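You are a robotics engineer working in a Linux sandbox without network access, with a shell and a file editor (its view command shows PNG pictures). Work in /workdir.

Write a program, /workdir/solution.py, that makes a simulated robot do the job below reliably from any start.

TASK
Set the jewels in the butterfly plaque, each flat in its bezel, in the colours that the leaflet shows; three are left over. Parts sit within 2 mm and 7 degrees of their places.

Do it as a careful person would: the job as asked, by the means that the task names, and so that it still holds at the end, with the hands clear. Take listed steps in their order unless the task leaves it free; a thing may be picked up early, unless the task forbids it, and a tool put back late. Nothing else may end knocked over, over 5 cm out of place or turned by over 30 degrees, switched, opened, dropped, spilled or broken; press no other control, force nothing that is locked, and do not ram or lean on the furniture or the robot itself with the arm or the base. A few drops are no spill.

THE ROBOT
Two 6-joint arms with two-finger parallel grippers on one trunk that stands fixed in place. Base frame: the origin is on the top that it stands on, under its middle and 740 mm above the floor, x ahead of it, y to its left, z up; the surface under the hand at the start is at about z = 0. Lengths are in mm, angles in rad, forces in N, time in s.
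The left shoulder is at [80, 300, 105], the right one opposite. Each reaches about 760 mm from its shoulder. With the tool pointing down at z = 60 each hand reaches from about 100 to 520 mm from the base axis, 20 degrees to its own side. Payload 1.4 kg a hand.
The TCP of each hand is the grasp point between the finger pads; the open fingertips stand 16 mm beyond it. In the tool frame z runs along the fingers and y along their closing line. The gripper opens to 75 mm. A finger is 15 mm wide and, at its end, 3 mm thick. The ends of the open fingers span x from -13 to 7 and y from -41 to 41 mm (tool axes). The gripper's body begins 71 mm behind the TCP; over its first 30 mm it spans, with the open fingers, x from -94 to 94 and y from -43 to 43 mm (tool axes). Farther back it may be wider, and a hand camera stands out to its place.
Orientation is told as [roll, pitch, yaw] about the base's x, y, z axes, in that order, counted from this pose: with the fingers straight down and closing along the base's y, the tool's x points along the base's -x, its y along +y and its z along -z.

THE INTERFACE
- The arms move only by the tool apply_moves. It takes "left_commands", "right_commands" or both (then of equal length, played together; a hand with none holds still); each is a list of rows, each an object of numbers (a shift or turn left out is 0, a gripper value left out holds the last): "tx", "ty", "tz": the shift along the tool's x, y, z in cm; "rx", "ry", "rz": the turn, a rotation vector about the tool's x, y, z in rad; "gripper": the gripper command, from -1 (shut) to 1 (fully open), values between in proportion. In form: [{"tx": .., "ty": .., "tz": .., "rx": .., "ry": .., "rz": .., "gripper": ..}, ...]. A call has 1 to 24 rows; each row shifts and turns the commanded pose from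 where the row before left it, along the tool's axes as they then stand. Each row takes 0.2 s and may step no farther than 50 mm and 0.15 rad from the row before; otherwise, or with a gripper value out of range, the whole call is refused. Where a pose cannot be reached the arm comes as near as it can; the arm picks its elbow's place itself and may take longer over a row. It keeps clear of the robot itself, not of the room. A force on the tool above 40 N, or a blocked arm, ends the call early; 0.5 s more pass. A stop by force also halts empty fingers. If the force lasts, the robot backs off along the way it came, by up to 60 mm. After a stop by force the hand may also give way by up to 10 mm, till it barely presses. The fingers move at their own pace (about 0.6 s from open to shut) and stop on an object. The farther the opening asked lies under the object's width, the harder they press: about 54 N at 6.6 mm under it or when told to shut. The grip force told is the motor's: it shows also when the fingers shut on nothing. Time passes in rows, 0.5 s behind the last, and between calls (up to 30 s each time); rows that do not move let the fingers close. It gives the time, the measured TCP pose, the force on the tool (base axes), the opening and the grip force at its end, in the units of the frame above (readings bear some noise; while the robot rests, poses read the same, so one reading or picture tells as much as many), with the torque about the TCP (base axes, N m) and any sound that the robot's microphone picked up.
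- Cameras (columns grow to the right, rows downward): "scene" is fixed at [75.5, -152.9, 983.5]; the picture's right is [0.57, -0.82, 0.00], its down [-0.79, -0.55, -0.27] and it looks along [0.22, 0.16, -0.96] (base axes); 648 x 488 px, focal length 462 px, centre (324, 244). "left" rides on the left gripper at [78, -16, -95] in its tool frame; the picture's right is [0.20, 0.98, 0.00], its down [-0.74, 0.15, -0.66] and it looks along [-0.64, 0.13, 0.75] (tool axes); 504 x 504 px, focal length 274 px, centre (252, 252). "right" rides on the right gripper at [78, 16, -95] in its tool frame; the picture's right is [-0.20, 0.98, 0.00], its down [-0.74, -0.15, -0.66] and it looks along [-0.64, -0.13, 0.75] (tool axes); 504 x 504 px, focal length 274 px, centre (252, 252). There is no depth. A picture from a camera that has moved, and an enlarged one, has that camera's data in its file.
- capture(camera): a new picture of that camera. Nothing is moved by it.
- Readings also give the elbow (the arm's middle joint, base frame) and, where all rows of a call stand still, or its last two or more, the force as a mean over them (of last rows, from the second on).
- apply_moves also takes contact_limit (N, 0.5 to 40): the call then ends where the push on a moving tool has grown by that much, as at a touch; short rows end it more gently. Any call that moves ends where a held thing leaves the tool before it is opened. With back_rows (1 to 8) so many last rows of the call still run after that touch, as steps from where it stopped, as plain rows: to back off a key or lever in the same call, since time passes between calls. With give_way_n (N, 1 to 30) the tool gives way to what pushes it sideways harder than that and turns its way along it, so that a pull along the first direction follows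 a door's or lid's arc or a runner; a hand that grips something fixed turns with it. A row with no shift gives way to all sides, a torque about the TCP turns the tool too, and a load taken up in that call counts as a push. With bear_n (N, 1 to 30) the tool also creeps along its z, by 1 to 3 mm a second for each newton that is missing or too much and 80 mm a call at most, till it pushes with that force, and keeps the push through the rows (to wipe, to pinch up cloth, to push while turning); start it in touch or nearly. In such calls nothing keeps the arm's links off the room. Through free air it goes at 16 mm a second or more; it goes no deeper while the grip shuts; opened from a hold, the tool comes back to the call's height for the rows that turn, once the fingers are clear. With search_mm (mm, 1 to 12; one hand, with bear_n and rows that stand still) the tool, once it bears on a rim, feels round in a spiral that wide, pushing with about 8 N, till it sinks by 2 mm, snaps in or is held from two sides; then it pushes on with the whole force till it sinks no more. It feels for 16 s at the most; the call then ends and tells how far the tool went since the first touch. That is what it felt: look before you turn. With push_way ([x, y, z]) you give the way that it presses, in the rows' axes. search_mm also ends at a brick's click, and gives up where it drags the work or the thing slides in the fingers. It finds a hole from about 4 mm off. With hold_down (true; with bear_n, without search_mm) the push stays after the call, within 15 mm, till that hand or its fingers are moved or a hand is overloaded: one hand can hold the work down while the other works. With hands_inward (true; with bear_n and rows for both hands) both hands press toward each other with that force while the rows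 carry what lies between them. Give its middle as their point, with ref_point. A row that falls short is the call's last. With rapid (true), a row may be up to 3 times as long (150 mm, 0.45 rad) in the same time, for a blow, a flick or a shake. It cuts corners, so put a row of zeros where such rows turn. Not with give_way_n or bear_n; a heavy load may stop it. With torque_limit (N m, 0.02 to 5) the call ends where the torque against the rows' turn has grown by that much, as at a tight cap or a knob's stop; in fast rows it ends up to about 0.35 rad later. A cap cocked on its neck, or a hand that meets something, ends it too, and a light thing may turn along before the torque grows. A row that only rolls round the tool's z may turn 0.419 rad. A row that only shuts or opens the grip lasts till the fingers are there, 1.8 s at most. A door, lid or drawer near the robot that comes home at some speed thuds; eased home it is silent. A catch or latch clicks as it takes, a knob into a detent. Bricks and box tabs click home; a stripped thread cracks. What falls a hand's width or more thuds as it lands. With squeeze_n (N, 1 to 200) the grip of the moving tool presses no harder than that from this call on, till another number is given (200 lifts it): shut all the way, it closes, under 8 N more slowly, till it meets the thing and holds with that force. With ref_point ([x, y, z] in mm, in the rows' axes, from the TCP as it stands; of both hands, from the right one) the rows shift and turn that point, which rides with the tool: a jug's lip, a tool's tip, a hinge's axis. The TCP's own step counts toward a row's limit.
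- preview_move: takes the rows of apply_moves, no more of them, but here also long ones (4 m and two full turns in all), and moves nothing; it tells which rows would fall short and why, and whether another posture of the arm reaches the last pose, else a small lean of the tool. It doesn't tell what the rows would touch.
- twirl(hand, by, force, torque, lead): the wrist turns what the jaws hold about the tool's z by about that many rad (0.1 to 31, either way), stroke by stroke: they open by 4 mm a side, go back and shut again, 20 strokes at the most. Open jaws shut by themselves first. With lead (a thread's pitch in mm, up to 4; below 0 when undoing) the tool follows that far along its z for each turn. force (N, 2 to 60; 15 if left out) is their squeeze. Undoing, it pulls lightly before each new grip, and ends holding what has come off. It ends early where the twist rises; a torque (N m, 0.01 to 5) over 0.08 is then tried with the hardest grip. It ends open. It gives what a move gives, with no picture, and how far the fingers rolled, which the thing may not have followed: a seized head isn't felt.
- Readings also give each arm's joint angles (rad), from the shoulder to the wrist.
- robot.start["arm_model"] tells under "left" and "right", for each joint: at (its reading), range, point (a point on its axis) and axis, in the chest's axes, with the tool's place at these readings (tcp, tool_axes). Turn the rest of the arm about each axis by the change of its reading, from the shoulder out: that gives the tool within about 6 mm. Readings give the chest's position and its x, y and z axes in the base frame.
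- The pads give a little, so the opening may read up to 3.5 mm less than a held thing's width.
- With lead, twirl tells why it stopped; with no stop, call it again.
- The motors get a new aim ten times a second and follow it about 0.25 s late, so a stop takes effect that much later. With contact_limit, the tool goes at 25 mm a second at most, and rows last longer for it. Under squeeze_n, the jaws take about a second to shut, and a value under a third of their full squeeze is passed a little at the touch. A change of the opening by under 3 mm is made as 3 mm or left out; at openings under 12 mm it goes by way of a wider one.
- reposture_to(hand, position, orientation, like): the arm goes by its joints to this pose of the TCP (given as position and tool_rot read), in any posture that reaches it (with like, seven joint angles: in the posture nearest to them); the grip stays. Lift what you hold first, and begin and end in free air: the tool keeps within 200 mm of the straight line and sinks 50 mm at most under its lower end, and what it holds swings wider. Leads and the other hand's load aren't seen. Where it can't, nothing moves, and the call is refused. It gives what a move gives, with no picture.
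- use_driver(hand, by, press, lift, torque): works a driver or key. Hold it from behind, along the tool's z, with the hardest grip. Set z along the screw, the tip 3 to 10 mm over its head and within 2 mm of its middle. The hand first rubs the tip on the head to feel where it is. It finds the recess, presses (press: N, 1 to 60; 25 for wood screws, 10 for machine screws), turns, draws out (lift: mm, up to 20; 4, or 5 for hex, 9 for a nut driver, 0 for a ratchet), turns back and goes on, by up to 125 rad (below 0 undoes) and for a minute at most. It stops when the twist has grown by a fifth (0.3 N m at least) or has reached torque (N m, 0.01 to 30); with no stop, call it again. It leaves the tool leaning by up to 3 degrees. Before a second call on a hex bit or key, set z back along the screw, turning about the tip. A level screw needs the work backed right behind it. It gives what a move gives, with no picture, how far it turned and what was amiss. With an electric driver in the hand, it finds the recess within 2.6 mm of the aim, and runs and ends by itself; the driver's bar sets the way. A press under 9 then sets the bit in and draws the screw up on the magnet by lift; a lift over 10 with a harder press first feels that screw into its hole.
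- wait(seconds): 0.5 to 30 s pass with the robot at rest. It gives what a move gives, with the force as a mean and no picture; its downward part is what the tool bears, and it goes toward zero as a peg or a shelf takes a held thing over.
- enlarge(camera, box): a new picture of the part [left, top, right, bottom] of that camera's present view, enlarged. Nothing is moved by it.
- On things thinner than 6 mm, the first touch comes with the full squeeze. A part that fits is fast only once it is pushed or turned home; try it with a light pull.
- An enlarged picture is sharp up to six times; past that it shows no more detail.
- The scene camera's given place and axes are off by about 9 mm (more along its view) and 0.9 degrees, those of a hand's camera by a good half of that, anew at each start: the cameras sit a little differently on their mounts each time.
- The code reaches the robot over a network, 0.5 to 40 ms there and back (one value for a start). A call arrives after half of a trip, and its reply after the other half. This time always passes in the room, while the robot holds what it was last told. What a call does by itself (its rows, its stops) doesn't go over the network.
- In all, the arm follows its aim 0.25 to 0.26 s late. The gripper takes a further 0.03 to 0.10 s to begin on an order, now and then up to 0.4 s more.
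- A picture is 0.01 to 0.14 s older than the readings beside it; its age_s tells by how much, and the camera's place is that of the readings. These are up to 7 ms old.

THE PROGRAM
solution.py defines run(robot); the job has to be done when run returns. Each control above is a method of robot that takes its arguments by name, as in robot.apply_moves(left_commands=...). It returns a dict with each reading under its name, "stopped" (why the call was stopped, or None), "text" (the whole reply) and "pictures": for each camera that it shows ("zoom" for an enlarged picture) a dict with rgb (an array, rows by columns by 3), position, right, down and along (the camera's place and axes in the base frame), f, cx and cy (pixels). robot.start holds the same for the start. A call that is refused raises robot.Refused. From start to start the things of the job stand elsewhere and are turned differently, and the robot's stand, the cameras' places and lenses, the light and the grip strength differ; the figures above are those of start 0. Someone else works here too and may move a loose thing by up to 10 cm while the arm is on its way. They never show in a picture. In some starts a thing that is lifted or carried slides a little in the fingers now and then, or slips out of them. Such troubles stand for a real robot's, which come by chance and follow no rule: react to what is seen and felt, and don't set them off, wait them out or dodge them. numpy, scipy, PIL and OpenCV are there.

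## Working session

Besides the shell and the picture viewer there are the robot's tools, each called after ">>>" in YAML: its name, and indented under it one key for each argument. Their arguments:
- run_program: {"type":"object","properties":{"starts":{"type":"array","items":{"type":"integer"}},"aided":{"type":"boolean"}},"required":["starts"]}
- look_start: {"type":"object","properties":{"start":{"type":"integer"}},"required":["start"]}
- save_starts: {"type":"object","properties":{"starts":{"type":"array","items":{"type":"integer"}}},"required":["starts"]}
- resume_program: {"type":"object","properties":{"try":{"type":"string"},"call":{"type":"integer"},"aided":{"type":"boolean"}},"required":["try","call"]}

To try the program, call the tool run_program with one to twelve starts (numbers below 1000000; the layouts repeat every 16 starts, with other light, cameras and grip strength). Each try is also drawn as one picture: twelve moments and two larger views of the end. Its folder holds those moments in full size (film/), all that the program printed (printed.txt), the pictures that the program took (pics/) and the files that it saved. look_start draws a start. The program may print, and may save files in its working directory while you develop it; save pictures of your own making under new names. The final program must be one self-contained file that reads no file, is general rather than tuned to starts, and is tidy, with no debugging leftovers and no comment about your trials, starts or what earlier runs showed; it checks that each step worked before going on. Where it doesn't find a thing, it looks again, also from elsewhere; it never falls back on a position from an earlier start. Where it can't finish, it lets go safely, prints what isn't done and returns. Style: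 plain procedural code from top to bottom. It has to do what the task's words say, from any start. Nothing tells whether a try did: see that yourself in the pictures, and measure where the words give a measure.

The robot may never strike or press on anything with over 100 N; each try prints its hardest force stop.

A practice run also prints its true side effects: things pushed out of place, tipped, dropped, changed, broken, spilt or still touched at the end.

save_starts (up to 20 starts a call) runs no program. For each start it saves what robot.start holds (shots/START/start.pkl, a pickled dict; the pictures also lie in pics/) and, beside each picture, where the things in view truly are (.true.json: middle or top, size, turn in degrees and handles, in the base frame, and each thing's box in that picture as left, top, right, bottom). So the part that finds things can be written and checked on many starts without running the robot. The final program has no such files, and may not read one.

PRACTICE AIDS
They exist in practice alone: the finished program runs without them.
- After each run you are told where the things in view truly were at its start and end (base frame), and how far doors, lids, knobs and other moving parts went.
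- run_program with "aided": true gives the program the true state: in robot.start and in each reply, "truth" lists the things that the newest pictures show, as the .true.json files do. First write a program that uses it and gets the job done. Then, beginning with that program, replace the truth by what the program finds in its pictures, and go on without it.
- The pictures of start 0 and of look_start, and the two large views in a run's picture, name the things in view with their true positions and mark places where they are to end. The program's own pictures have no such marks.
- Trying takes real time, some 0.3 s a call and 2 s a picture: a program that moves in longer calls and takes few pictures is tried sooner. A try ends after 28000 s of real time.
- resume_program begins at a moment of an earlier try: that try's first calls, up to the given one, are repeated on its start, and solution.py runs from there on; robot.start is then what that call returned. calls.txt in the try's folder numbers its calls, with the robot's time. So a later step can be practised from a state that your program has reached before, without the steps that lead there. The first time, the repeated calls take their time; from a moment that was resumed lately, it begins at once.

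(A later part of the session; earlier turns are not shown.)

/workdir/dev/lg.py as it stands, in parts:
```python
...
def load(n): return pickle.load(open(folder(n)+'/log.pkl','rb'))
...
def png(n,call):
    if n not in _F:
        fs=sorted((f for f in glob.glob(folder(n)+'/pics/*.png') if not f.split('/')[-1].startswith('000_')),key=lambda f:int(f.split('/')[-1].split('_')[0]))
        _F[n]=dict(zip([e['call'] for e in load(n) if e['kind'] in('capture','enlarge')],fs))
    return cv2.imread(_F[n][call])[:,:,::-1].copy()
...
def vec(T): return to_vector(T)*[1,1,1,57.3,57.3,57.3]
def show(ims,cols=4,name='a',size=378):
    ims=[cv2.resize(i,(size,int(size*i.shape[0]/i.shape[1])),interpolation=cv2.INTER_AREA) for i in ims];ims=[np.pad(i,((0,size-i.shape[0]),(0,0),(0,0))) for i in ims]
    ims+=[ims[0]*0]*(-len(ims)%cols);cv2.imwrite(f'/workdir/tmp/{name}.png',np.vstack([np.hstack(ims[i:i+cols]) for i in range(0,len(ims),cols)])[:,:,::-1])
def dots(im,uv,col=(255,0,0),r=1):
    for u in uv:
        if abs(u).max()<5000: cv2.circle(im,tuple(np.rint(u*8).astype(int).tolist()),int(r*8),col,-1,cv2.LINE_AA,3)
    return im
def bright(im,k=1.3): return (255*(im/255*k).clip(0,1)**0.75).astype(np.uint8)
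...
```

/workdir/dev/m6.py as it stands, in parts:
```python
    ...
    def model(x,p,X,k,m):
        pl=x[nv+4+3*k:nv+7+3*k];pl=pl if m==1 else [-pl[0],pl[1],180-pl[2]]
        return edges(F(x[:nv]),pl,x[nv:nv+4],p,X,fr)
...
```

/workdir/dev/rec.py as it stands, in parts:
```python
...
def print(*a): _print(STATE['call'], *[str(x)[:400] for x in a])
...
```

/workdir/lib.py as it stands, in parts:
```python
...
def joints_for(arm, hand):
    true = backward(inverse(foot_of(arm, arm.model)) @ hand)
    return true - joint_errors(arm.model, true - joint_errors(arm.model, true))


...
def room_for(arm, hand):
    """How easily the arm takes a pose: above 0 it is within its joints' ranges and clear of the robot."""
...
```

View /workdir/runs/020_start140/film.png

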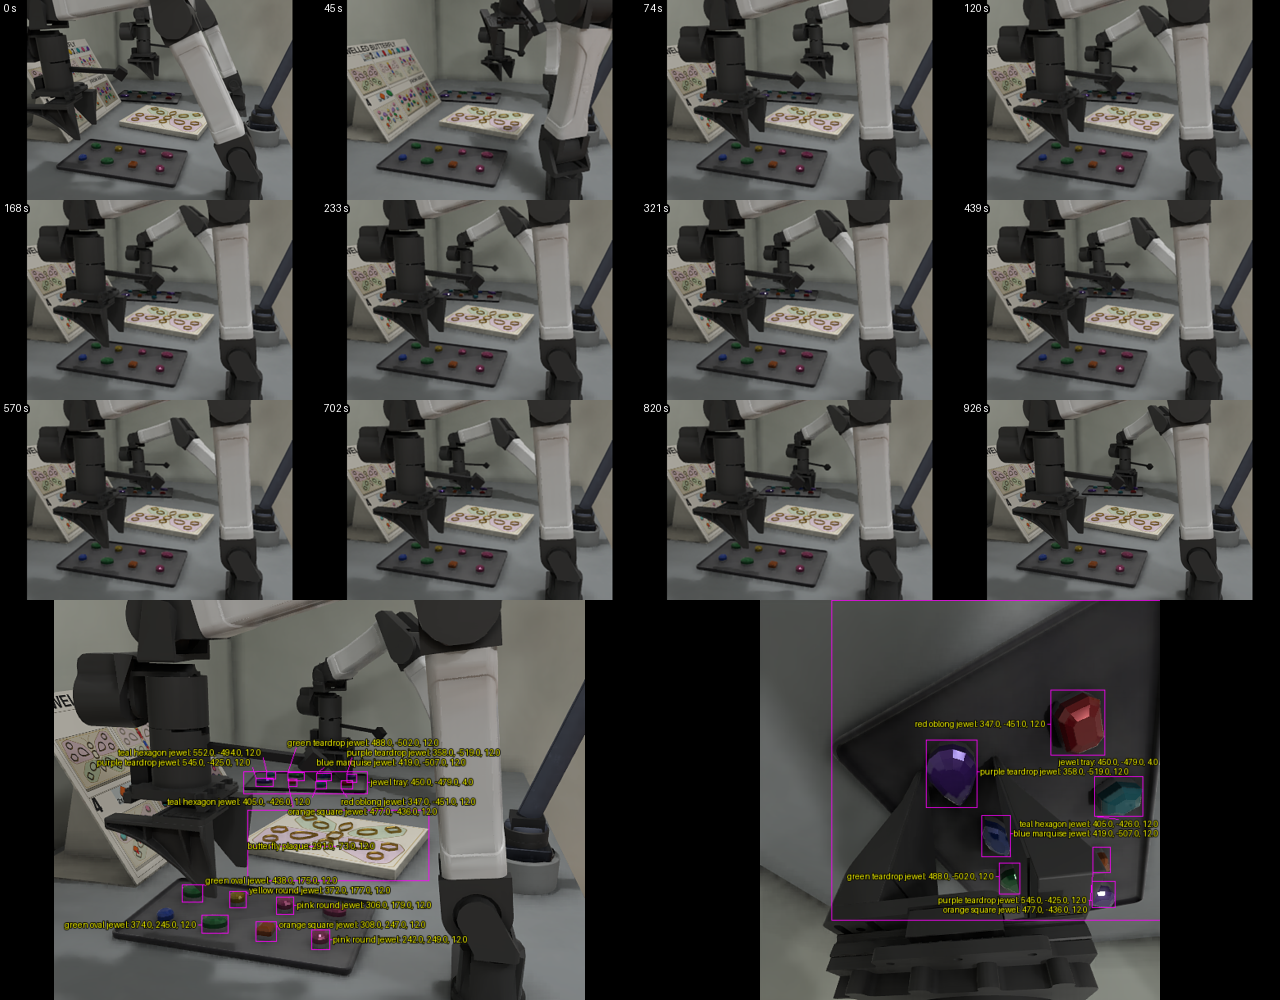

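```bash
cd /workdir/dev; cat > q1.py <<'E'
from lg import *
n='20/140';L=load(n);NS=SimpleNamespace
for e in L:
    if e['kind']=='see_fingertips': print(e['call'],e['result'],e['args'][0]['side'],'before',e['args'][0]['model'][18:].round(3),'after',e['after'][0]['model'][18:].round(3))
    if e['kind']=='find_fingertip': print('  tip',e['args'][1].round(),e['result'])
    if e['kind']=='move' and e['call']==69: A=NS(**e['after'][0]);print(A.model[:6].round(3),A.model[6:12].round(3),A.model[12:18].round(3),A.model[18:].round(3))
ims=[bright(png(n,c)) for c in (10,11,21,22,67,75,81,87)]
show(ims,4)
E
python q1.py
```

```text
9 True left before [-0.01  0.4   0.82  0.   -0.   -0.  ] after [ 2.82  5.13  5.08  0.    0.   -0.01]
  tip [255. 255.] [229.06 200.5 ]
  tip [256. 252.] [196.97 177.5 ]
20 True right before [ 0.52  1.71  1.99 -0.    0.    0.  ] after [ 4.2   4.98 18.69 -0.    0.01 -0.01]
  tip [256. 257.] [258.2 179.5]
  tip [254. 255.] [116.27 185.5 ]
[  1.58 -18.13   1.77  -0.01  -0.02   0.03] [-0.   -0.01 -0.01  0.04  0.   -0.03] [ 0.01 -0.   -0.01 -0.    0.    0.01] [ 4.3   4.35 18.19 -0.01  0.01 -0.01]
```

View /workdir/tmp/a.png

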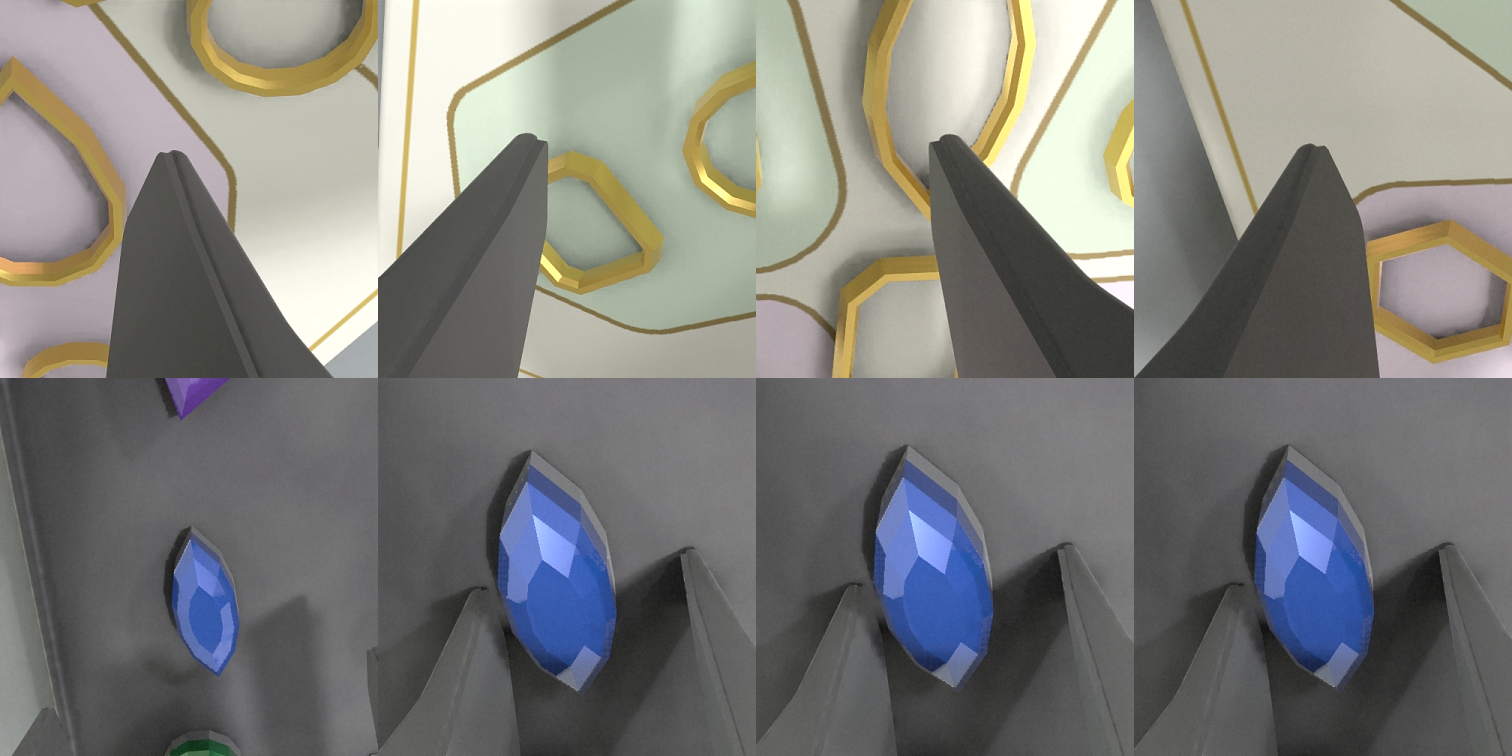

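```bash
cd /workdir/dev; python tr.py 20/124 0 700 | grep -E "identify|FILL|PICK|SET_|cannot" | cut -c1-130 | awk 'NR<=75'
```

```text
35 identify left [358. 243.  15.] 130 ('oval', array([361., 243.,  11.]))
36 identify left [357. 176.  15.] 47 ('round', array([359., 175.,  12.]))
37 identify left [421. 175.  15.] 133 ('oval', array([425., 173., 158.]))
38 identify left [424. 242.  15.] -131 ('round', array([427., 241.,  -2.]))
39 identify left [574. 106.  15.] 18 None
42 identify left [229. 246.  15.] -27 ('round', array([229., 246.,   2.]))
43 identify left [226. 179.  15.] -27 ('oval', array([228., 178., 168.]))
44 identify left [294. 244.  15.] 19 ('square', array([295., 244.,  89.]))
45 identify left [291. 177.  15.] -23 ('round', array([293., 176.,  18.]))
51 identify right [ 343. -339.   15.] -1 ('oblong', array([ 344., -339.,    4.]))
52 identify right [ 347. -407.   15.] -98 ('teardrop', array([ 344., -407.,  -13.]))
53 identify right [ 410. -334.   15.] -172 ('hexagon', array([ 409., -336.,   23.]))
54 identify right [ 414. -403.   15.] -131 ('marquise', array([ 414., -404.,   15.]))
55 identify right [ 476. -331.   15.] 19 ('square', array([ 475., -333.,    7.]))
56 identify right [ 577. -134.   15.] 22 None
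57 identify right [ 478. -399.   15.] 135 ('teardrop', array([ 476., -401.,    9.]))
58 identify right [ 595. -169.   15.] -133 None
59 identify right [ 581. -213.   15.] 22 None
60 identify right [ 540. -328.   15.] -99 ('teardrop', array([ 537., -331.,   25.]))
61 identify right [ 547. -395.   15.] -172 ('hexagon', array([ 545., -397.,   37.]))
66 FILL  
66 PICK  
68 identify right [ 414. -404.   17.] -131 ('marquise', array([ 414., -403.,   15.]))
76 SET_IN_BEZEL  
94 FILL  
94 PICK  
97 identify right [ 343. -338.   18.] -1 ('oblong', array([ 347., -342.,    4.]))
105 SET_IN_BEZEL  the right arm stopped: stopped in row 5 (right hand): the held thing left the tool; the commanded pose is now th
111 identify right [ 361. -316.   15.] 0 None
117 identify left [579. 112.  15.] 18 None
122 identify left [572. 106.  15.] 17 None
123 identify left [574.  26.  15.] 18 None
127 identify right [ 361. -314.   15.] 0 None
130 identify right [ 358. -316.   15.] 0 None
138 identify left [582. 121.  15.] 16 None
139 identify left [584.  40.  15.] 17 None
142 identify left [574. 115.  15.] 17 None
143 identify left [577.  35.  15.] 18 None
151 identify right [584.  76.  15.] 18 None
160 identify right [ 361. -315.   15.] -2 None
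163 identify right [ 359. -318.   15.] -2 None
164 FILL  
164 PICK  
167 identify left [359. 175.  15.] 47 ('round', array([359., 173.,  12.]))
177 SET_IN_BEZEL  
200 FILL  
200 PICK  
204 identify right [ 409. -336.   18.] -172 ('hexagon', array([ 412., -335.,   24.]))
215 SET_IN_BEZEL  
232 FILL  
232 PICK  the jewel is not between the fingers
235 identify right [ 545. -397.   17.] -172 ('hexagon', array([ 547., -400.,   36.]))
251 identify right [ 548. -395.   15.] -172 ('hexagon', array([ 547., -396.,   37.]))
252 PICK  
254 identify right [ 547. -396.   18.] -172 ('hexagon', array([ 548., -399.,   36.]))
267 SET_IN_BEZEL  
287 FILL  
287 PICK  
291 identify left [229. 246.  14.] -27 ('round', array([228., 245.,   2.]))
299 SET_IN_BEZEL  
323 FILL  
323 PICK  
326 identify left [293. 176.  15.] -24 ('round', array([294., 177.,  -4.]))
337 SET_IN_BEZEL  
378 FILL  
378 PICK  
382 identify right [ 344. -407.   18.] -98 ('teardrop', array([ 345., -403.,  -12.]))
390 SET_IN_BEZEL  
407 FILL  
407 PICK  
411 identify right [ 537. -331.   17.] -99 ('teardrop', array([ 538., -326.,   25.]))
422 SET_DOWN  
429 PICK  
433 identify right [ 239. -301.   11.] -99 ('teardrop', array([ 239., -304.,   89.]))
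441 SET_IN_BEZEL  
```

```bash
cd /workdir/dev; python tr.py 20/124 94 135 | cut -c1-200; python tr.py 20/124 94 131 >/dev/null; cp ../tmp/a.png ../tmp/b.png; cat ../runs/020_start124/printed.txt | cut -c1-170 | uniq -c -f1 | head -30
```

```text
94     jewel marquise 0.68 [-0.1, -0.4, -0.1, -0.0, 0.1, -0.1]
94     off [-0.1 -0.4 -0.1 -0.   0.1 -0.1] [ 0.4 -0.2 -0.1]
94 FILL  
94 PICK  
94 fingers 75.0 -> 74.8 
95   move r [ 278.5 -115.8   62. ] err [0.9 0.4 1.6] [ 0.  -0.2 -0.1] droop [ 0. -2. -1. -2.  0.  2.] F [0. 0. 0.]
96   move r [ 343.5 -338.5   62. ] err [ 0.  -0.8 -0.3] [0.1 0.2 0.2] droop [ 1. -3.  4. -4.  0.  0.] F [-1.  0. -0.]
97 identify right [ 343. -338.   18.] -1 ('oblong', array([ 347., -342.,    4.]))
98     jewel oblong 0.60 [-1.7, 0.4, 3.4, -0.7, -1.2, 0.2]
98     jewel oval 0.20 [-3.3, 0.8, 3.4, 0.5, 5.4, -0.1]
98 fingers 34.0 -> 33.4 
99   move r [ 346.6 -341.8   31.5] err [-0.   0.2  0.8] [0.  0.3 0. ] droop [ 1. -4.  6. -6.  0.  0.] F [0. 0. 1.]
100   move r [ 346.7 -341.8   13.6] err [ 0.  -0.2  0.4] [-0.2 -0.1  0. ] droop [ 1. -4.  5. -5.  1.  0.] F [-0.  0.  0.]
102     jewel oblong 0.65 [0.4, 0.3, -1.1, -0.3, 0.6, 0.0]
102 fingers 0 -> 17.2 
103   move r [ 346.7 -341.9   27.7] err [ 0.3 -0.  -0.6] [-0.  -0.1  0. ] droop [ 1. -4.  5. -4.  1. -0.] F [-1.  1. -0.]
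104     held [ 0.2  1.  -6.4  0.  -0.1 -2.2]
105     jewel oblong 0.67 [0.2, 1.0, -0.2, 0.0, -0.1, -2.2]
105 SET_IN_BEZEL  the right arm stopped: stopped in row 5 (right hand): the held thing left the tool; the commanded pose is now the measured one
105   move r [ 347.  -341.9   62. ] err [ 0.4  0.1 -1.4] [ 0.1 -0.  -0.1] droop [ 1. -4.  4. -3.  1.  1.] F [ 1.  1. -1.]
106 move the right arm stopped: stopped in row 5 (right hand): the held thing left the tool; the commanded pose is now the measured one
107 STOP stopped in row 5 (right hand): the held thing left the tool; the commanded pose is now the measured one t: 115.8
left_position: [328.6, 310.8, 117.5]
left_tool_rot: [0.054, -0.052, -0.019]
left_wrist_force: [0.0, 0.1, -0.4]
left_moment: [-0.01, 0.02, -0.01]
left_width: 75.0
left_gripper_force: 0.0
left_joint angles: [-0.003, 0.105, 0.0, 1.738, 1.244, 1.625, -0.023]
left_elbow: [108.1, 300.0, 368.0]
ri
107 fingers 75.0 -> 75.0 
108 fingers 75.0 -> 74.8 
109   move r [ 298.2 -293.7  173.5] err [-0.8 -0.5 -1.6] [-0.   0.1  0.2] droop [ 1. -3.  2. -2.  1. -1.] F [-1.  0. -1.]
111 identify right [ 361. -316.   15.] 0 None
112     jewel marquise 0.12 [0.0, 3.5, 0.2, 3.7, -1.3, 2.4]
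112     jewel oval 0.12 [-1.0, 4.2, -0.8, -0.4, 1.2, 1.7]
112     jewel oblong 0.22 [4.3, 2.7, -5.6, 1.3, -2.0, 7.8]
112   move r [ 282.5 -414.   100. ] err [-1.9 -1.2  0.5] [-0.3  0.1 -0.2] droop [ 2. -2.  1. -2.  2. -1.] F [ 1. -0.  1.]
113   move l [194.2  27.2 294. ] err [-1.8 -0.8 -1.2] [-0.2  0.4 -0.4] droop [ 5. -0. -3. -1. -2. -2.] F [-0.  0. -0.]
115   move l [275.1 185.2 183.6] err [-2.4  0.2 -0.6] [ 0.   0.1 -0.1] droop [ 7.  5. -6. -1. -2. -3.] F [ 0. -0.  0.]
117 identify left [579. 112.  15.] 18 None
118     jewel round 0.18 [-2.0, 1.2, -4.0, -3.1, -1.5, -7.4]
118     jewel oval 0.15 [1.6, 0.8, -5.5, 1.4, -4.4, -6.0]
118     jewel oblong 0.12 [1.8, 0.5, -7.2, 7.0, 7.1, -1.3]
118   move l [185.5 149.4  96. ] err [-0.6  0.  -1.3] [-0.5 -0.  -0.2] droop [ 6.  5. -8.  0.  1. -1.] F [ 1. -0.  1.]
120   move l [338.1 212.9 271. ] err [ 1.4  2.8 -1.3] [0.6 0.5 0.1] droop [ 5.  3. -7. -1. -1.  0.] F [ 1. -2.  0.]
122 identify left [572. 106.  15.] 17 None
123     jewel round 0.14 [-1.3, 0.7, -4.0, -0.4, -1.4, 11.0]
123     jewel square 0.14 [-2.8, 1.3, -2.6, -2.8, 2.3, -11.1]
123     jewel oblong 0.19 [-5.0, 5.2, 2.0, 3.3, -1.7, -9.5]
123 identify left [574.  26.  15.] 18 None
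124     jewel round 0.14 [-1.2, -1.2, -4.8, 1.5, -0.2, 15.0]
124     jewel oblong 0.12 [0.8, -0.1, -6.1, 0.6, -1.3, -8.2]
124     jewel square 0.12 [0.4, -1.1, -4.7, -5.6, -2.8, -11.3]
124   move l [310. 300. 100.] err [ 1.2 -0.3  1.7] [-0.4 -0.3  0.3] droop [ 4.  3. -5. -2.  1.  0.] F [-0. -0.  1.]
125   move r [ 289.6 -303.4  157.7] err [1.  2.4 0.3] [ 0.3 -0.1  0.2] droop [ 0. -3.  2. -2.  1.  1.] F [-0. -1. -2.]
127 identify right [ 361. -314.   15.] 0 None
128     jewel marquise 0.09 [-0.1, 0.2, -0.2, -0.2, -0.6, 1.3]
128     jewel oval 0.14 [0.0, 4.1, -2.0, -0.3, -1.7, 2.5]
128   move r [ 255.9 -306.6   96. ] err [-0.4  0.9  0.3] [-0.  -0.3  0.2] droop [-1. -1.  1. -2.  1.  1.] F [-0.  0. -0.]
130 identify right [ 358. -316.   15.] 0 None
131     jewel marquise 0.13 [-0.4, 5.1, 1.8, 6.3, 0.6, 12.7]
131     jewel oval 0.10 [0.9, 1.0, -1.8, -1.1, 1.2, -9.2]
131   move r [ 347.1 -302.5  263.1] err [-0.8  1.7 -2.1] [0.1 0.7 0.3] droop [-2. -3.  1. -3.  1.  2.] F [ 0. -0. -0.]
133   move r [ 282.5 -414.   100. ] err [1.7 0.1 0.9] [ 0.  -0.2  0.1] droop [-3. -3.  3. -3.  1.  3.] F [0. 0. 0.]
134   move l [142.9  41.6 234.2] err [-0.7  1.4  0.3] [-0.2  0.  -0.3] droop [ 3.  4. -5. -3.  2.  2.] F [ 0. -0. -1.]
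      1 107 Setback: the right arm stopped: stopped in row 5 (right hand): the held thing left the tool; the commanded pose is now the measured one
      1 246 Setback: the jewel is not between the fingers
    768 525 Setback: the left arm cannot reach the place
      1 680 Not done: the oblong at (0, 8) on the plaque
      1 680 Not done: the oval at (-44, -32) on the plaque
      1 680 Not done: the oval at (44, -32) on the plaque
      1 680 calls 680 robot time 698.4 real 959 cpu 76
```

View /workdir/tmp/b.png

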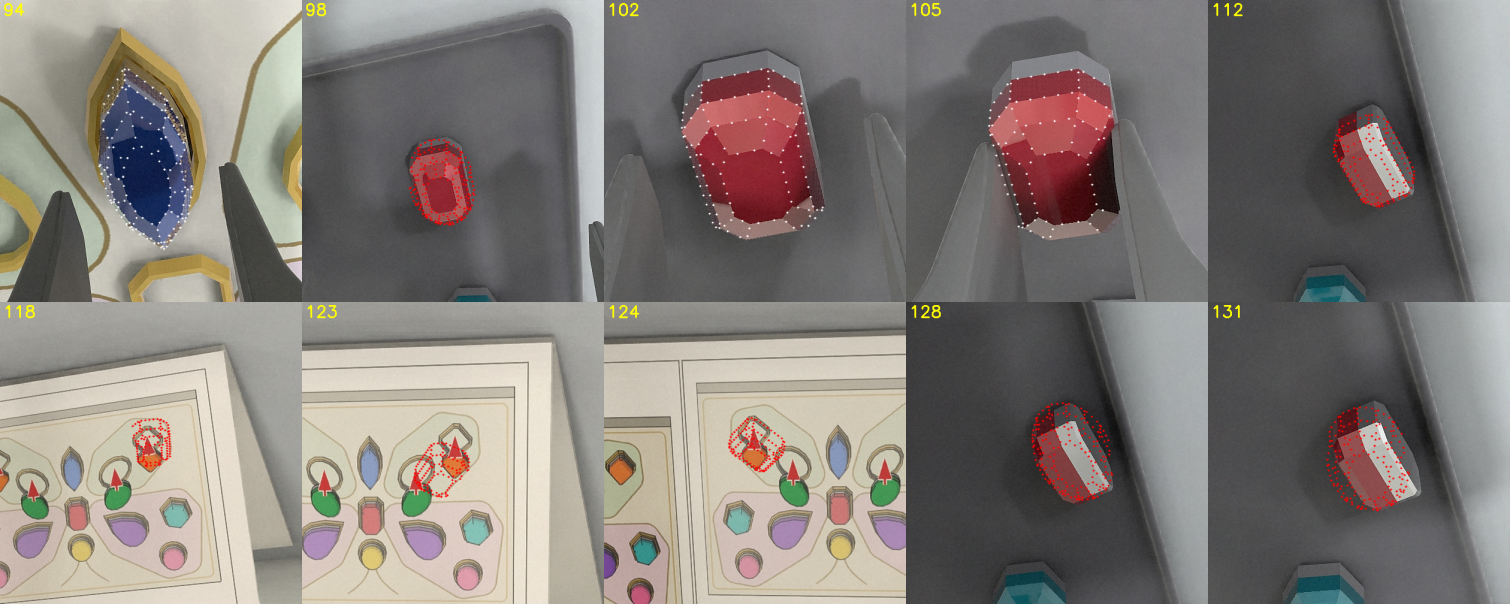

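```bash
cd /workdir/dev; python tr.py 20/124 505 526 | cut -c1-200 | uniq | tail -12; python tr.py 20/45 160 235 | grep -v "^left\|^ri" | cut -c1-170 | head -70
```

```text
522     plaque [-0.1 -0.1 -0.1  0.1  0.1  0.1] 
524     jewel square 0.61 [-0.3, -0.1, -0.0, 0.3, 0.2, -0.0]
524     off [-0.3 -0.1 -0.   0.3  0.2 -0. ] [ 0.3 -0.1  0. ]
524 FILL  
524 PICK  the left arm cannot reach the place
524 fingers 75.0 -> 74.8 
525 move the left arm cannot reach the place
525 PICK  the left arm cannot reach the place
525 fingers 75.0 -> 74.8 
526 move the left arm cannot reach the place
526 PICK  the left arm cannot reach the place
526 fingers 75.0 -> 74.8 
160     jewel round 0.52 [0.5, -0.2, 0.1, 0.1, -0.1, 0.0]
160     off [ 0.5 -0.2  0.1  0.1 -0.1  0. ] [0.6 0.  0.1]
160 FILL  
160 PICK  
160 fingers 75.0 -> 74.9 
161   move l [397.1 219.6  62. ] err [-0.3 -0.3 -1.6] [-0.   0.1  0. ] droop [ 1.  1. -9.  3. -1.  2.] F [-1.  0. -1.]
162   move l [197.4 -52.1  62. ] err [-1.9 -0.4 -1.2] [-0.3  0.  -0.1] droop [  1.   1. -10.   4.   0.   1.] F [-0.  1. -1.]
163 identify left [197. -52.  13.] -171 ('hexagon', array([192., -55.,  39.]))
164     jewel hexagon 0.48 [0.2, 0.1, 0.5, -0.0, -0.1, 1.6]
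164     jewel round 0.16 [0.0, 4.3, 9.4, -1.7, 1.5, 2.8]
164     jewel square 0.16 [1.2, -2.0, -3.6, -3.0, 4.4, 6.2]
164 fingers 37.6 -> 38.8 
165   move l [192.1 -55.4  28.7] err [-0.8 -1.1  0.7] [-0.1 -0.  -0.1] droop [ 2.  1. -8.  3.  1.  1.] F [ 1. -0.  1.]
166   move l [192.1 -55.4  10.7] err [-0.4  0.2  1.2] [ 0.1 -0.1  0.2] droop [ 2.  2. -8.  3.  0.  0.] F [-0.  0.  0.]
168     jewel hexagon 0.64 [0.0, 0.9, 0.3, -0.0, -0.2, 0.0]
168 fingers 0 -> 21.0 
169   move l [191.5 -54.   22.9] err [ 0.4  0.1 -1.1] [ 0.1 -0.1  0.1] droop [  1.   2. -10.   5.   0.  -0.] F [ 0.  0. -0.]
170     held [ 1.8  0.4 -2.9 -0.3 -0.8 -0.1]
171     jewel hexagon 0.60 [1.8, 0.4, 3.3, -0.3, -0.8, -0.1]
171 SET_IN_BEZEL  the left arm stopped: stopped in row 12 (left hand): the held thing left the tool; the commanded pose is now the measured one
171   move l [191.9 -53.9  62. ] err [-0.   0.8 -2.5] [-0.1  0.2  0. ] droop [  1.   2. -12.   6.   1.   0.] F [-0. -0. -0.]
172 move the left arm stopped: stopped in row 12 (left hand): the held thing left the tool; the commanded pose is now the measured one
173 STOP stopped in row 12 (left hand): the held thing left the tool; the commanded pose is now the measured one t: 205.7
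173 fingers 75.0 -> 74.9 
174 fingers 75.0 -> 74.9 
175   move l [236.7 131.2 184.8] err [ 1.  -0.5  1.8] [-0.3 -0.2 -0. ] droop [-0.  1. -9.  5.  2.  2.] F [-1.  0.  0.]
177 identify left [334. 139.  32.] -178 None
178     jewel oblong 0.13 [-5.1, 5.0, 1.4, 18.1, 19.3, 3.7]
178     jewel oval 0.07 [1.2, -3.6, 3.2, 0.6, -15.2, 1.0]
178     jewel marquise 0.13 [-2.1, -5.1, -1.9, -6.6, 7.5, -2.7]
178   move l [191.7 512.5 100. ] err [-0.3  0.9  2.3] [ 0.3 -0.   0.4] droop [-0.  0. -7.  3.  1.  0.] F [ 0.  0. -0.]
179   move r [201.6 -53.4 258. ] err [-3.1  0.9  1.9] [ 0.9 -0.3  0.3] droop [-1. -2. -4. -1. -1.  1.] F [ 1. -1. -0.]
181   move r [ 310. -300.  100.] err [ 0.4 -0.8  1.4] [-0.2 -0.5 -0.4] droop [-0. -0. -4. -1. -0.  3.] F [1. 1. 1.]
182   move l [274.6 416.6 184.5] err [ 1.3 -0.2 -0.3] [-0.1 -0.1 -0.3] droop [ 0. -0. -6.  3.  2.  1.] F [-1. -0. -1.]
184   move l [184.1 451.7  96. ] err [-0.4  0.8  1.2] [ 0.2 -0.1 -0. ] droop [ 0. -0. -5.  2.  0.  1.] F [ 1. -0. -0.]
186   move l [337.8 388.6 271.2] err [-0.1 -1.6  0.3] [-0.3  0.   0. ] droop [ 1.  0. -5.  2.  1. -1.] F [-1.  1. -1.]
188   move l [191.7 512.5 100. ] err [-0.5  1.2  0.2] [ 0.3 -0.1 -0.1] droop [ 1. -0. -4.  2. -0.  0.] F [2. 1. 0.]
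189   move r [ 246.2 -102.2  234.7] err [-1.7  1.5  0.5] [ 0.5 -0.1  0.6] droop [-2.  0. -4. -1. -2.  1.] F [-1.  0. -1.]
191   move r [154.8 -73.5 166.9] err [ 0.1 -0.3  1.1] [-0.1  0.   0.4] droop [-2. -0. -3. -2. -1. -0.] F [0. 1. 0.]
193   move r [ 315.9 -140.5  289.4] err [-1.  -1.2 -0.2] [-0.1  0.2 -0.3] droop [-2.  0. -3. -4. -1.  1.] F [-1. -1. -1.]
195   move r [ 310. -300.  100.] err [ 0.6 -1.1  0.2] [-0.1 -0.1 -0.5] droop [-1.  0. -2. -4. -0.  2.] F [-0. -1. -0.]
196   move l [221.  188.3  96. ] err [-0.1 -1.3  0.5] [-0.2 -0.  -0.1] droop [ 1. -3. -3.  1.  1. -1.] F [ 1. -0.  1.]
198   move l [284.3 230.8 167.1] err [0.9 1.2 0.5] [ 0.1 -0.1 -0.1] droop [ 0. -3. -2.  1.  0.  1.] F [-1.  0. -1.]
200 identify left [339. 145.  32.] -179 None
201     jewel round 0.08 [-3.4, -2.7, -0.4, -2.8, 8.2, -4.3]
201     jewel square 0.12 [-3.0, 1.3, -0.1, 13.1, 2.5, 13.7]
201     jewel hexagon 0.13 [0.8, -5.1, -0.7, -1.8, -6.7, 9.0]
201   move l [344.  248.6 265.8] err [-1.5  1.1 -0.4] [0.1 0.3 0.2] droop [-0. -3. -2.  0. -0.  1.] F [ 0.  1. -1.]
203   move l [191.7 512.5 100. ] err [0.  1.9 1.5] [ 0.3 -0.4  0.3] droop [-0. -2. -1. -0. -1. -0.] F [ 0. -0.  1.]
204   move r [127.8  -8.  286.2] err [-2.6  0.2 -1. ] [ 0.8 -0.   0.4] droop [-1.  1. -5. -2. -5.  0.] F [-0.  1. -1.]
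206   move r [200.8 -30.6 294. ] err [ 1.2  0.6 -0.6] [-0.6 -0.  -0.2] droop [-3.  1. -5. -1. -0.  2.] F [-1.  0. -1.]
208   move r [262.1 -72.9 294. ] err [1.7 0.1 0.6] [-0.1 -0.2 -0.5] droop [-1.  0. -5. -0. -1.  4.] F [ 0.  1. -0.]
210   move r [ 310. -300.  100.] err [ 0.5 -0.3  0.7] [-0.2 -0.2 -0.4] droop [-1.  1. -4. -0. -0.  5.] F [-0.  0. -0.]
211   move l [283.2 468.5 249.4] err [ 0.5 -1.4 -1.1] [-0.2 -0.  -0.2] droop [ 1. -1. -3.  1. -1. -0.] F [-0. -1. -0.]
213   move l [188.3 505.8 181.2] err [0.5 0.9 1. ] [ 0.  -0.3 -0.1] droop [ 1. -1. -2.  2. -1.  0.] F [1. 0. 0.]
215   move l [191.7 512.5 100. ] err [-0.5  0.2  1.9] [0.1 0.  0.1] droop [ 1. -1. -0. -0. -2.  0.] F [ 0. -0.  1.]
216   move r [ 298.4 -176.   229.3] err [-0.   0.6 -0.5] [ 0.2 -0.   0.7] droop [-2.  1. -5.  0. -1.  3.] F [ 0. -1. -0.]
218   move r [ 205.  -139.8  112.8] err [1.2 0.3 0.7] [-0.1 -0.2  0.6] droop [-2.  0. -4.  0. -0. -0.] F [-0. -0.  1.]
220 PICK  
220 fingers 75.0 -> 74.9 
221   move r [ 310. -300.  100.] err [ 0.7 -1.1  0.2] [-0.2 -0.2 -0.4] droop [-1.  1. -4.  1.  1.  1.] F [0. 0. 0.]
222   move l [345.7 -70.7  62. ] err [-1.7 -0.8 -0.2] [ 0.3  0.5 -0.2] droop [ 1. -2. -0. -1.  1.  1.] F [-1.  1. -2.]
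224 identify left [346. -71.  16.] -172 ('hexagon', array([340., -71.,  53.]))
225     jewel hexagon 0.47 [-0.7, -0.3, 1.5, 0.5, -0.7, 1.6]
225     jewel round 0.18 [-3.5, -3.2, 9.4, 2.0, 0.3, -2.7]
225     jewel square 0.15 [-0.2, 1.6, -1.6, 0.8, 1.9, -5.2]
225 fingers 37.6 -> 38.8 
226   move l [340.2 -71.1  29.7] err [ 0.1  0.3 -1.1] [ 0.2  0.1 -0. ] droop [ 0. -6.  0. -1.  1.  1.] F [ 2. -1.  0.]
227   move l [340.2 -71.   11.7] err [0.3 0.2 1.5] [-0.  -0.1  0.1] droop [-0. -6.  1. -2.  1.  1.] F [ 2. -2.  0.]
228   move l [340.2 -71.   11.7] err [-0.8  0.9 -1.4] [ 0.1  0.  -0.2] droop [-0. -4. -1. -1.  1.  2.] F [ 0. -1.  1.]
```

View /workdir/tmp/a.png

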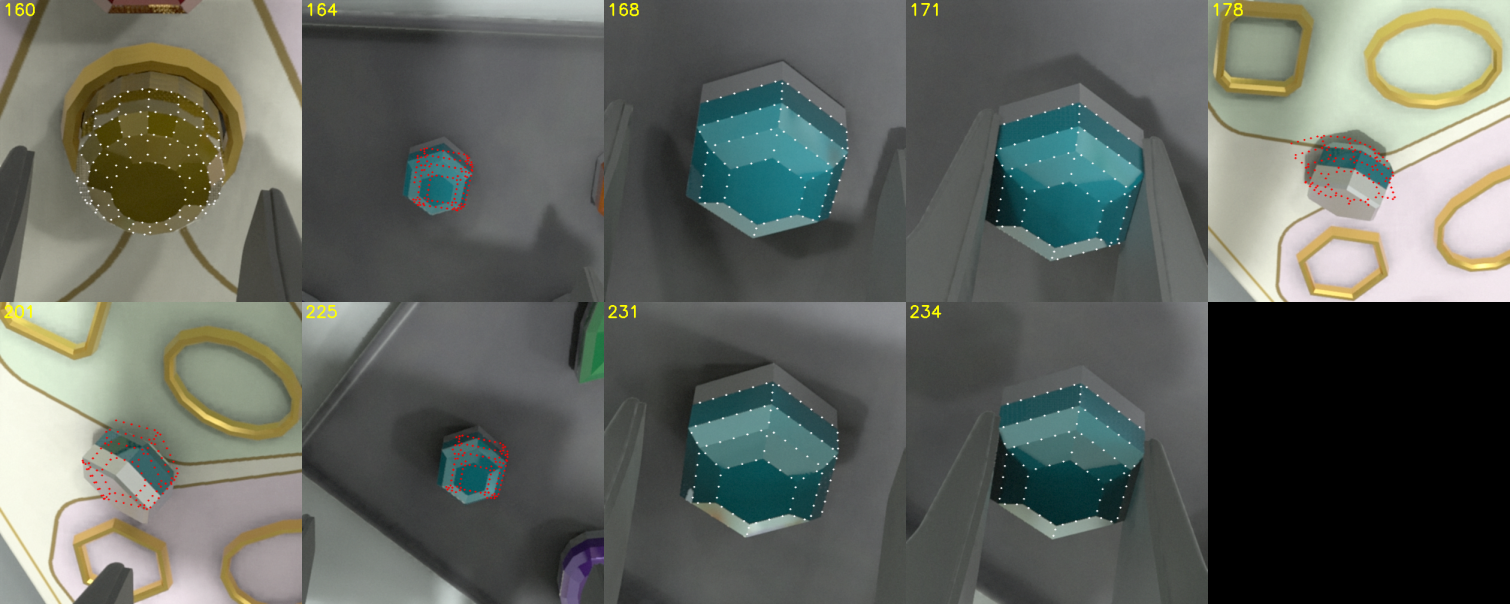

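```bash
cd /workdir/dev
cat > q1.py <<'E'
from lg import *
n='20/124';L=load(n);NS=SimpleNamespace
for e in L:
    if e['kind']=='move' and 495<e['call']<526:
        A=NS(**e['args'][0]);G=e['args'][1];print(e['call'],A.side,G[:3,3].round(),vec(G)[3:].round(),joints_for(A,G).round(2),round(room_for(A,G),3),e.get('error'))
E
python q1.py | uniq | tail -14;  python tr.py 20/39 100 143 | cut -c1-150 | grep -v "plaque \|jewel " | head -60
```

```text
503 left [ 352. -150.   45.] [ -9. -19. -49.] [-1.02  1.01 -1.01 -0.41  0.08  0.1 ] 0.313 None
504 left [ 352. -150.   45.] [ -9. -19. -49.] [-1.02  1.01 -1.01 -0.41  0.08  0.1 ] 0.313 None
505 left [ 352. -150.   34.] [ -9. -19. -49.] [-1.02  0.99 -0.92 -0.47  0.08  0.1 ] 0.38 None
506 left [ 352. -150.   34.] [ -9. -19. -49.] [-1.02  0.99 -0.92 -0.47  0.08  0.1 ] 0.38 None
507 left [ 352. -150.   34.] [ -9. -19. -49.] [-1.02  0.99 -0.92 -0.47  0.08  0.1 ] 0.38 None
508 left [ 352. -150.   34.] [ -9. -19. -49.] [-1.02  0.99 -0.92 -0.47  0.08  0.1 ] 0.38 None
511 left [ 353. -149.   34.] [ -9. -19. -49.] [-1.02  0.99 -0.93 -0.47  0.08  0.1 ] 0.376 None
512 left [ 353. -149.   34.] [ -9. -19. -49.] [-1.02  0.99 -0.93 -0.47  0.08  0.1 ] 0.376 None
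513 left [ 353. -149.   34.] [ -9. -19. -49.] [-1.02  0.99 -0.93 -0.47  0.08  0.1 ] 0.376 None
514 left [ 353. -149.   34.] [ -9. -19. -49.] [-1.02  0.99 -0.93 -0.47  0.08  0.1 ] 0.376 None
515 left [ 353. -149.   34.] [ -9. -19. -49.] [-1.02  0.99 -0.93 -0.47  0.08  0.1 ] 0.376 None
517 left [ 353. -149.   26.] [ -9. -19. -49.] [-1.02  0.98 -0.87 -0.51  0.08  0.1 ] 0.42 None
521 left [ 352. -148.   42.] [ -8. -19. -49.] [-1.02  1.   -0.99 -0.42  0.08  0.1 ] 0.326 None
525 left [ 352. -147.   62.] [ -8. -19. -49.] [-1.02   nan   nan   nan  0.08  0.1 ] -1.0 the left arm cannot reach the place
100     held [ 0.5 -1.  -5.2 -0.  -0.2 -0.6]
101     off [ 0.   0.2  3.6  0.1 -0.  -0.2] [0.3 3.6 3.6]
101   move r [242.6 -47.8  23.4] err [-0.8  0.4  5.1] [ 0. -0. -0.] droop [ 2. -1. -0.  1. -1. -1.] F [-0.  1.  6.]
103     held [ 0.5 -1.  -5.2 -0.1 -0.2 -0.6]
104     off [-0.   0.2  3.6  0.   0.1 -0.2] [0.3 3.6 3.6]
104   move r [242.3 -47.6  31.9] err [-0.2 -2.5 -2. ] [0.4 0.5 0.1] droop [ 2. -3. -1. -0. -1. -2.] F [-0.  0. -1.]
105   move r [242.3 -47.6  31.9] err [-0.6 -0.1  0.4] [ 0.   0.  -0.2] droop [ 2. -2. -1. -0. -1. -1.] F [-1.  0. -0.]
107     held [ 0.4 -1.  -5.1 -0.2 -0.1 -0.6]
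108     off [-0.2  0.3  6.7 -0.1  0.1 -0.2] [0.4 6.6 6.7]
108   move r [242.3 -47.8  24.1] err [-0.1  1.   4.5] [-0.3 -0.1  0.1] droop [ 2. -2. -1. -0. -1. -1.] F [0. 2. 4.]
110     held [ 0.5 -0.9 -5.2  0.2 -0.3 -0.6]
111     off [ 0.6 -0.3  3.5  0.1 -0.3 -0.1] [0.7 3.4 3.6]
111   move r [242.4 -47.7  23.6] err [0.5 0.4 4.9] [-0.  -0.1 -0.1] droop [ 2. -2. -1. -0. -1. -1.] F [1. 0. 6.]
113     held [ 0.5 -0.9 -5.2  0.2 -0.3 -0.6]
114     off [ 0.6 -0.3  3.5 -0.  -0.2 -0. ] [0.7 3.4 3.6]
114   move r [242.9 -48.   23.6] err [-0.1  0.9  5. ] [-0.1 -0.1  0. ] droop [ 2. -2. -1. -0. -1. -1.] F [-1.  0.  4.]
116     held [ 0.6 -0.9 -5.3  0.3 -0.4 -0.6]
117     off [ 0.7 -0.3  3.4 -0.  -0.2  0.1] [0.8 3.3 3.5]
117   move r [242.8 -48.   32.2] err [-1.  -2.2  0.5] [0.5 0.3 0.1] droop [ 2. -1. -1. -3. -1. -2.] F [ 0. -0.  0.]
118   move r [242.8 -48.   32.2] err [-0.7  0.3  0.5] [0.1 0.  0.2] droop [ 2. -1. -0. -4. -1. -2.] F [1. 1. 0.]
120     held [ 0.6 -1.  -5.3 -0.  -0.4 -0.6]
121     off [ 0.6  0.5  7.  -0.2  0.2  0.2] [0.8 6.9 7.1]
121   move r [242.8 -48.2  24.1] err [0.7 1.  4.3] [-0.5 -0.2 -0.2] droop [ 2. -1. -0. -4. -1. -2.] F [-0. -0.  6.]
123     held [ 0.6 -1.  -5.3 -0.  -0.3 -0.6]
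124     off [ 1.7 -0.5  3.5 -0.6 -0.1  0.1] [1.7 3.4 3.6]
124   move r [243.3 -48.6  23.5] err [-0.   1.6  5. ] [-0.6 -0.1  0.1] droop [ 2. -1. -0. -4. -1. -2.] F [-2.  0.  4.]
126     held [ 0.6 -1.  -5.3 -0.1 -0.3 -0.6]
127     off [ 1.7 -0.5  3.5 -0.6 -0.2  0.1] [1.8 3.4 3.6]
127   move r [243.2 -48.5  23.5] err [-0.   1.7  4.9] [-0.6 -0.1  0.1] droop [ 2. -1. -0. -4. -1. -2.] F [-1.  1.  5.]
129     held [ 0.6 -1.  -5.3 -0.  -0.4 -0.6]
130     off [ 1.7 -0.5  3.5 -0.6 -0.2  0.1] [1.7 3.4 3.6]
130   move r [243.1 -48.4  32. ] err [-0.4 -1.8 -0.8] [ 0.3  0.1 -0.1] droop [ 2. -1. -1. -5. -2. -2.] F [-1.  0.  0.]
131   move r [243.1 -48.4  32. ] err [-0.3 -0.3 -0.1] [-0.   0.1  0. ] droop [ 1. -0. -2. -4. -1. -1.] F [-1. -1. -0.]
133     held [ 0.4 -1.  -5.1 -0.1 -0.  -0.6]
134     off [-0.8 -0.3  6.6 -0.1  0.3 -0.1] [0.9 6.5 6.7]
134   move r [242.5 -48.   23.8] err [0.7 1.1 4.7] [-0.4  0.1 -0. ] droop [ 1. -0. -2. -4. -1. -1.] F [1. 0. 5.]
136     held [ 0.7 -1.  -5.4  0.  -0.5 -0.6]
137     off [ 0.4 -1.2  3.3 -0.2 -0.4 -0.1] [1.3 3.2 3.5]
137   move r [242.5 -47.9  23.7] err [1.  0.8 4.9] [-0.5 -0.2 -0.1] droop [ 1. -0. -2. -4. -1. -1.] F [-1.  1.  5.]
139     held [ 0.7 -1.  -5.4 -0.  -0.5 -0.6]
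140     off [ 0.4 -1.2  3.4 -0.4 -0.2 -0. ] [1.3 3.3 3.4]
140   move r [242.7 -48.   23.8] err [0.8 0.7 4.7] [-0.3 -0.2 -0. ] droop [ 1. -0. -2. -4. -1. -1.] F [ 1. -1.  4.]
142     held [ 0.7 -1.1 -5.4 -0.  -0.5 -0.6]
143     off [ 0.5 -1.2  3.4 -0.5 -0.1 -0. ] [1.3 3.3 3.4]
143 fingers 75.0 -> 75.0 
```

View /workdir/tmp/a.png

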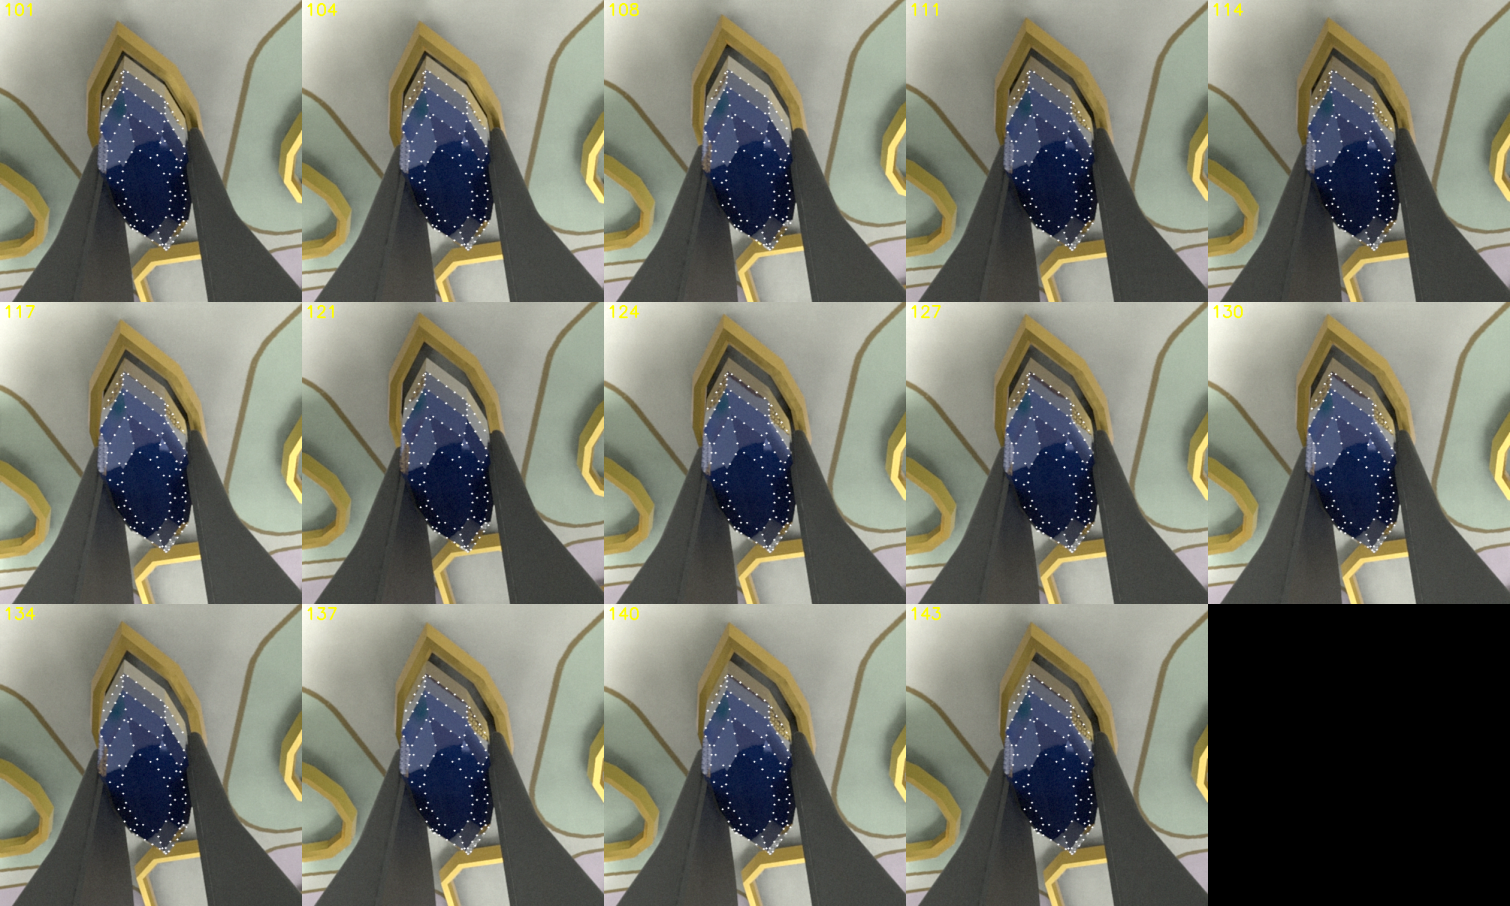

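```bash
cd /workdir/dev; cat > q1.py <<'E'
from lg import *
import os
ims=[]
for f in sorted(glob.glob('/workdir/runs/020_*')):
    n='20/'+f.split('start')[1];L=load(n);s=n+' '
    for e in L:
        if e['kind']=='see_fingertips': s+=f"{e['args'][0]['side'][0]} {e['result']} {e['after'][0]['model'][18:21].round(1)} "
        if e['kind']=='find_fingertip':
            p=e['args'][0];im=bright(png(n,p['call']));r=e['result']
            if r is not None: dots(im,[r],(255,0,0),5)
            cv2.putText(im,n+' '+str(p['call']),(5,35),0,1.3,(255,0,255),3);ims.append(im)
    print(s)
    load.cache_clear()
show(ims[:48],8,size=190)
E
python q1.py
```

```text
20/124 l True [-1.7  5.2  7.5] r False [-1.2 -2.7 -1.8] r True [ 2.5 -0.6 -6. ] 
20/136 l True [ 9.2 -2.7  3.1] r True [ 0.9 -1.3  4.2] 
20/140 l True [2.8 5.1 5.1] r True [ 4.2  5.  18.7] 
20/145 l True [-0.7  3.5 12.5] r True [-0.8  3.6 -0.7] 
20/28 r False [-2.3 -1.6 -3.5] r True [-3.6  2.5 -4.9] l True [-2.   6.1 -0.8] 
20/30 l True [-1.1 -1.8  0.9] r True [-0.4  0.5  8.6] r True [-0.2  0.5  8.6] l True [-1.1 -1.8  0.8] 
20/32 l True [-1.8  2.9  5.4] r True [ 6.6 -3.9  9.6] 
20/35 l False [ 0.7 -1.  -1.6] l True [ 2.9  1.  -4.8] r True [-1.   1.1  0.5] 
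20/39 l True [-1.1  7.7  2.1] r True [ 2.3  2.2 10.8] 
20/45 l True [6.5 0.6 2.6] r True [0.8 7.  6.9] 
```

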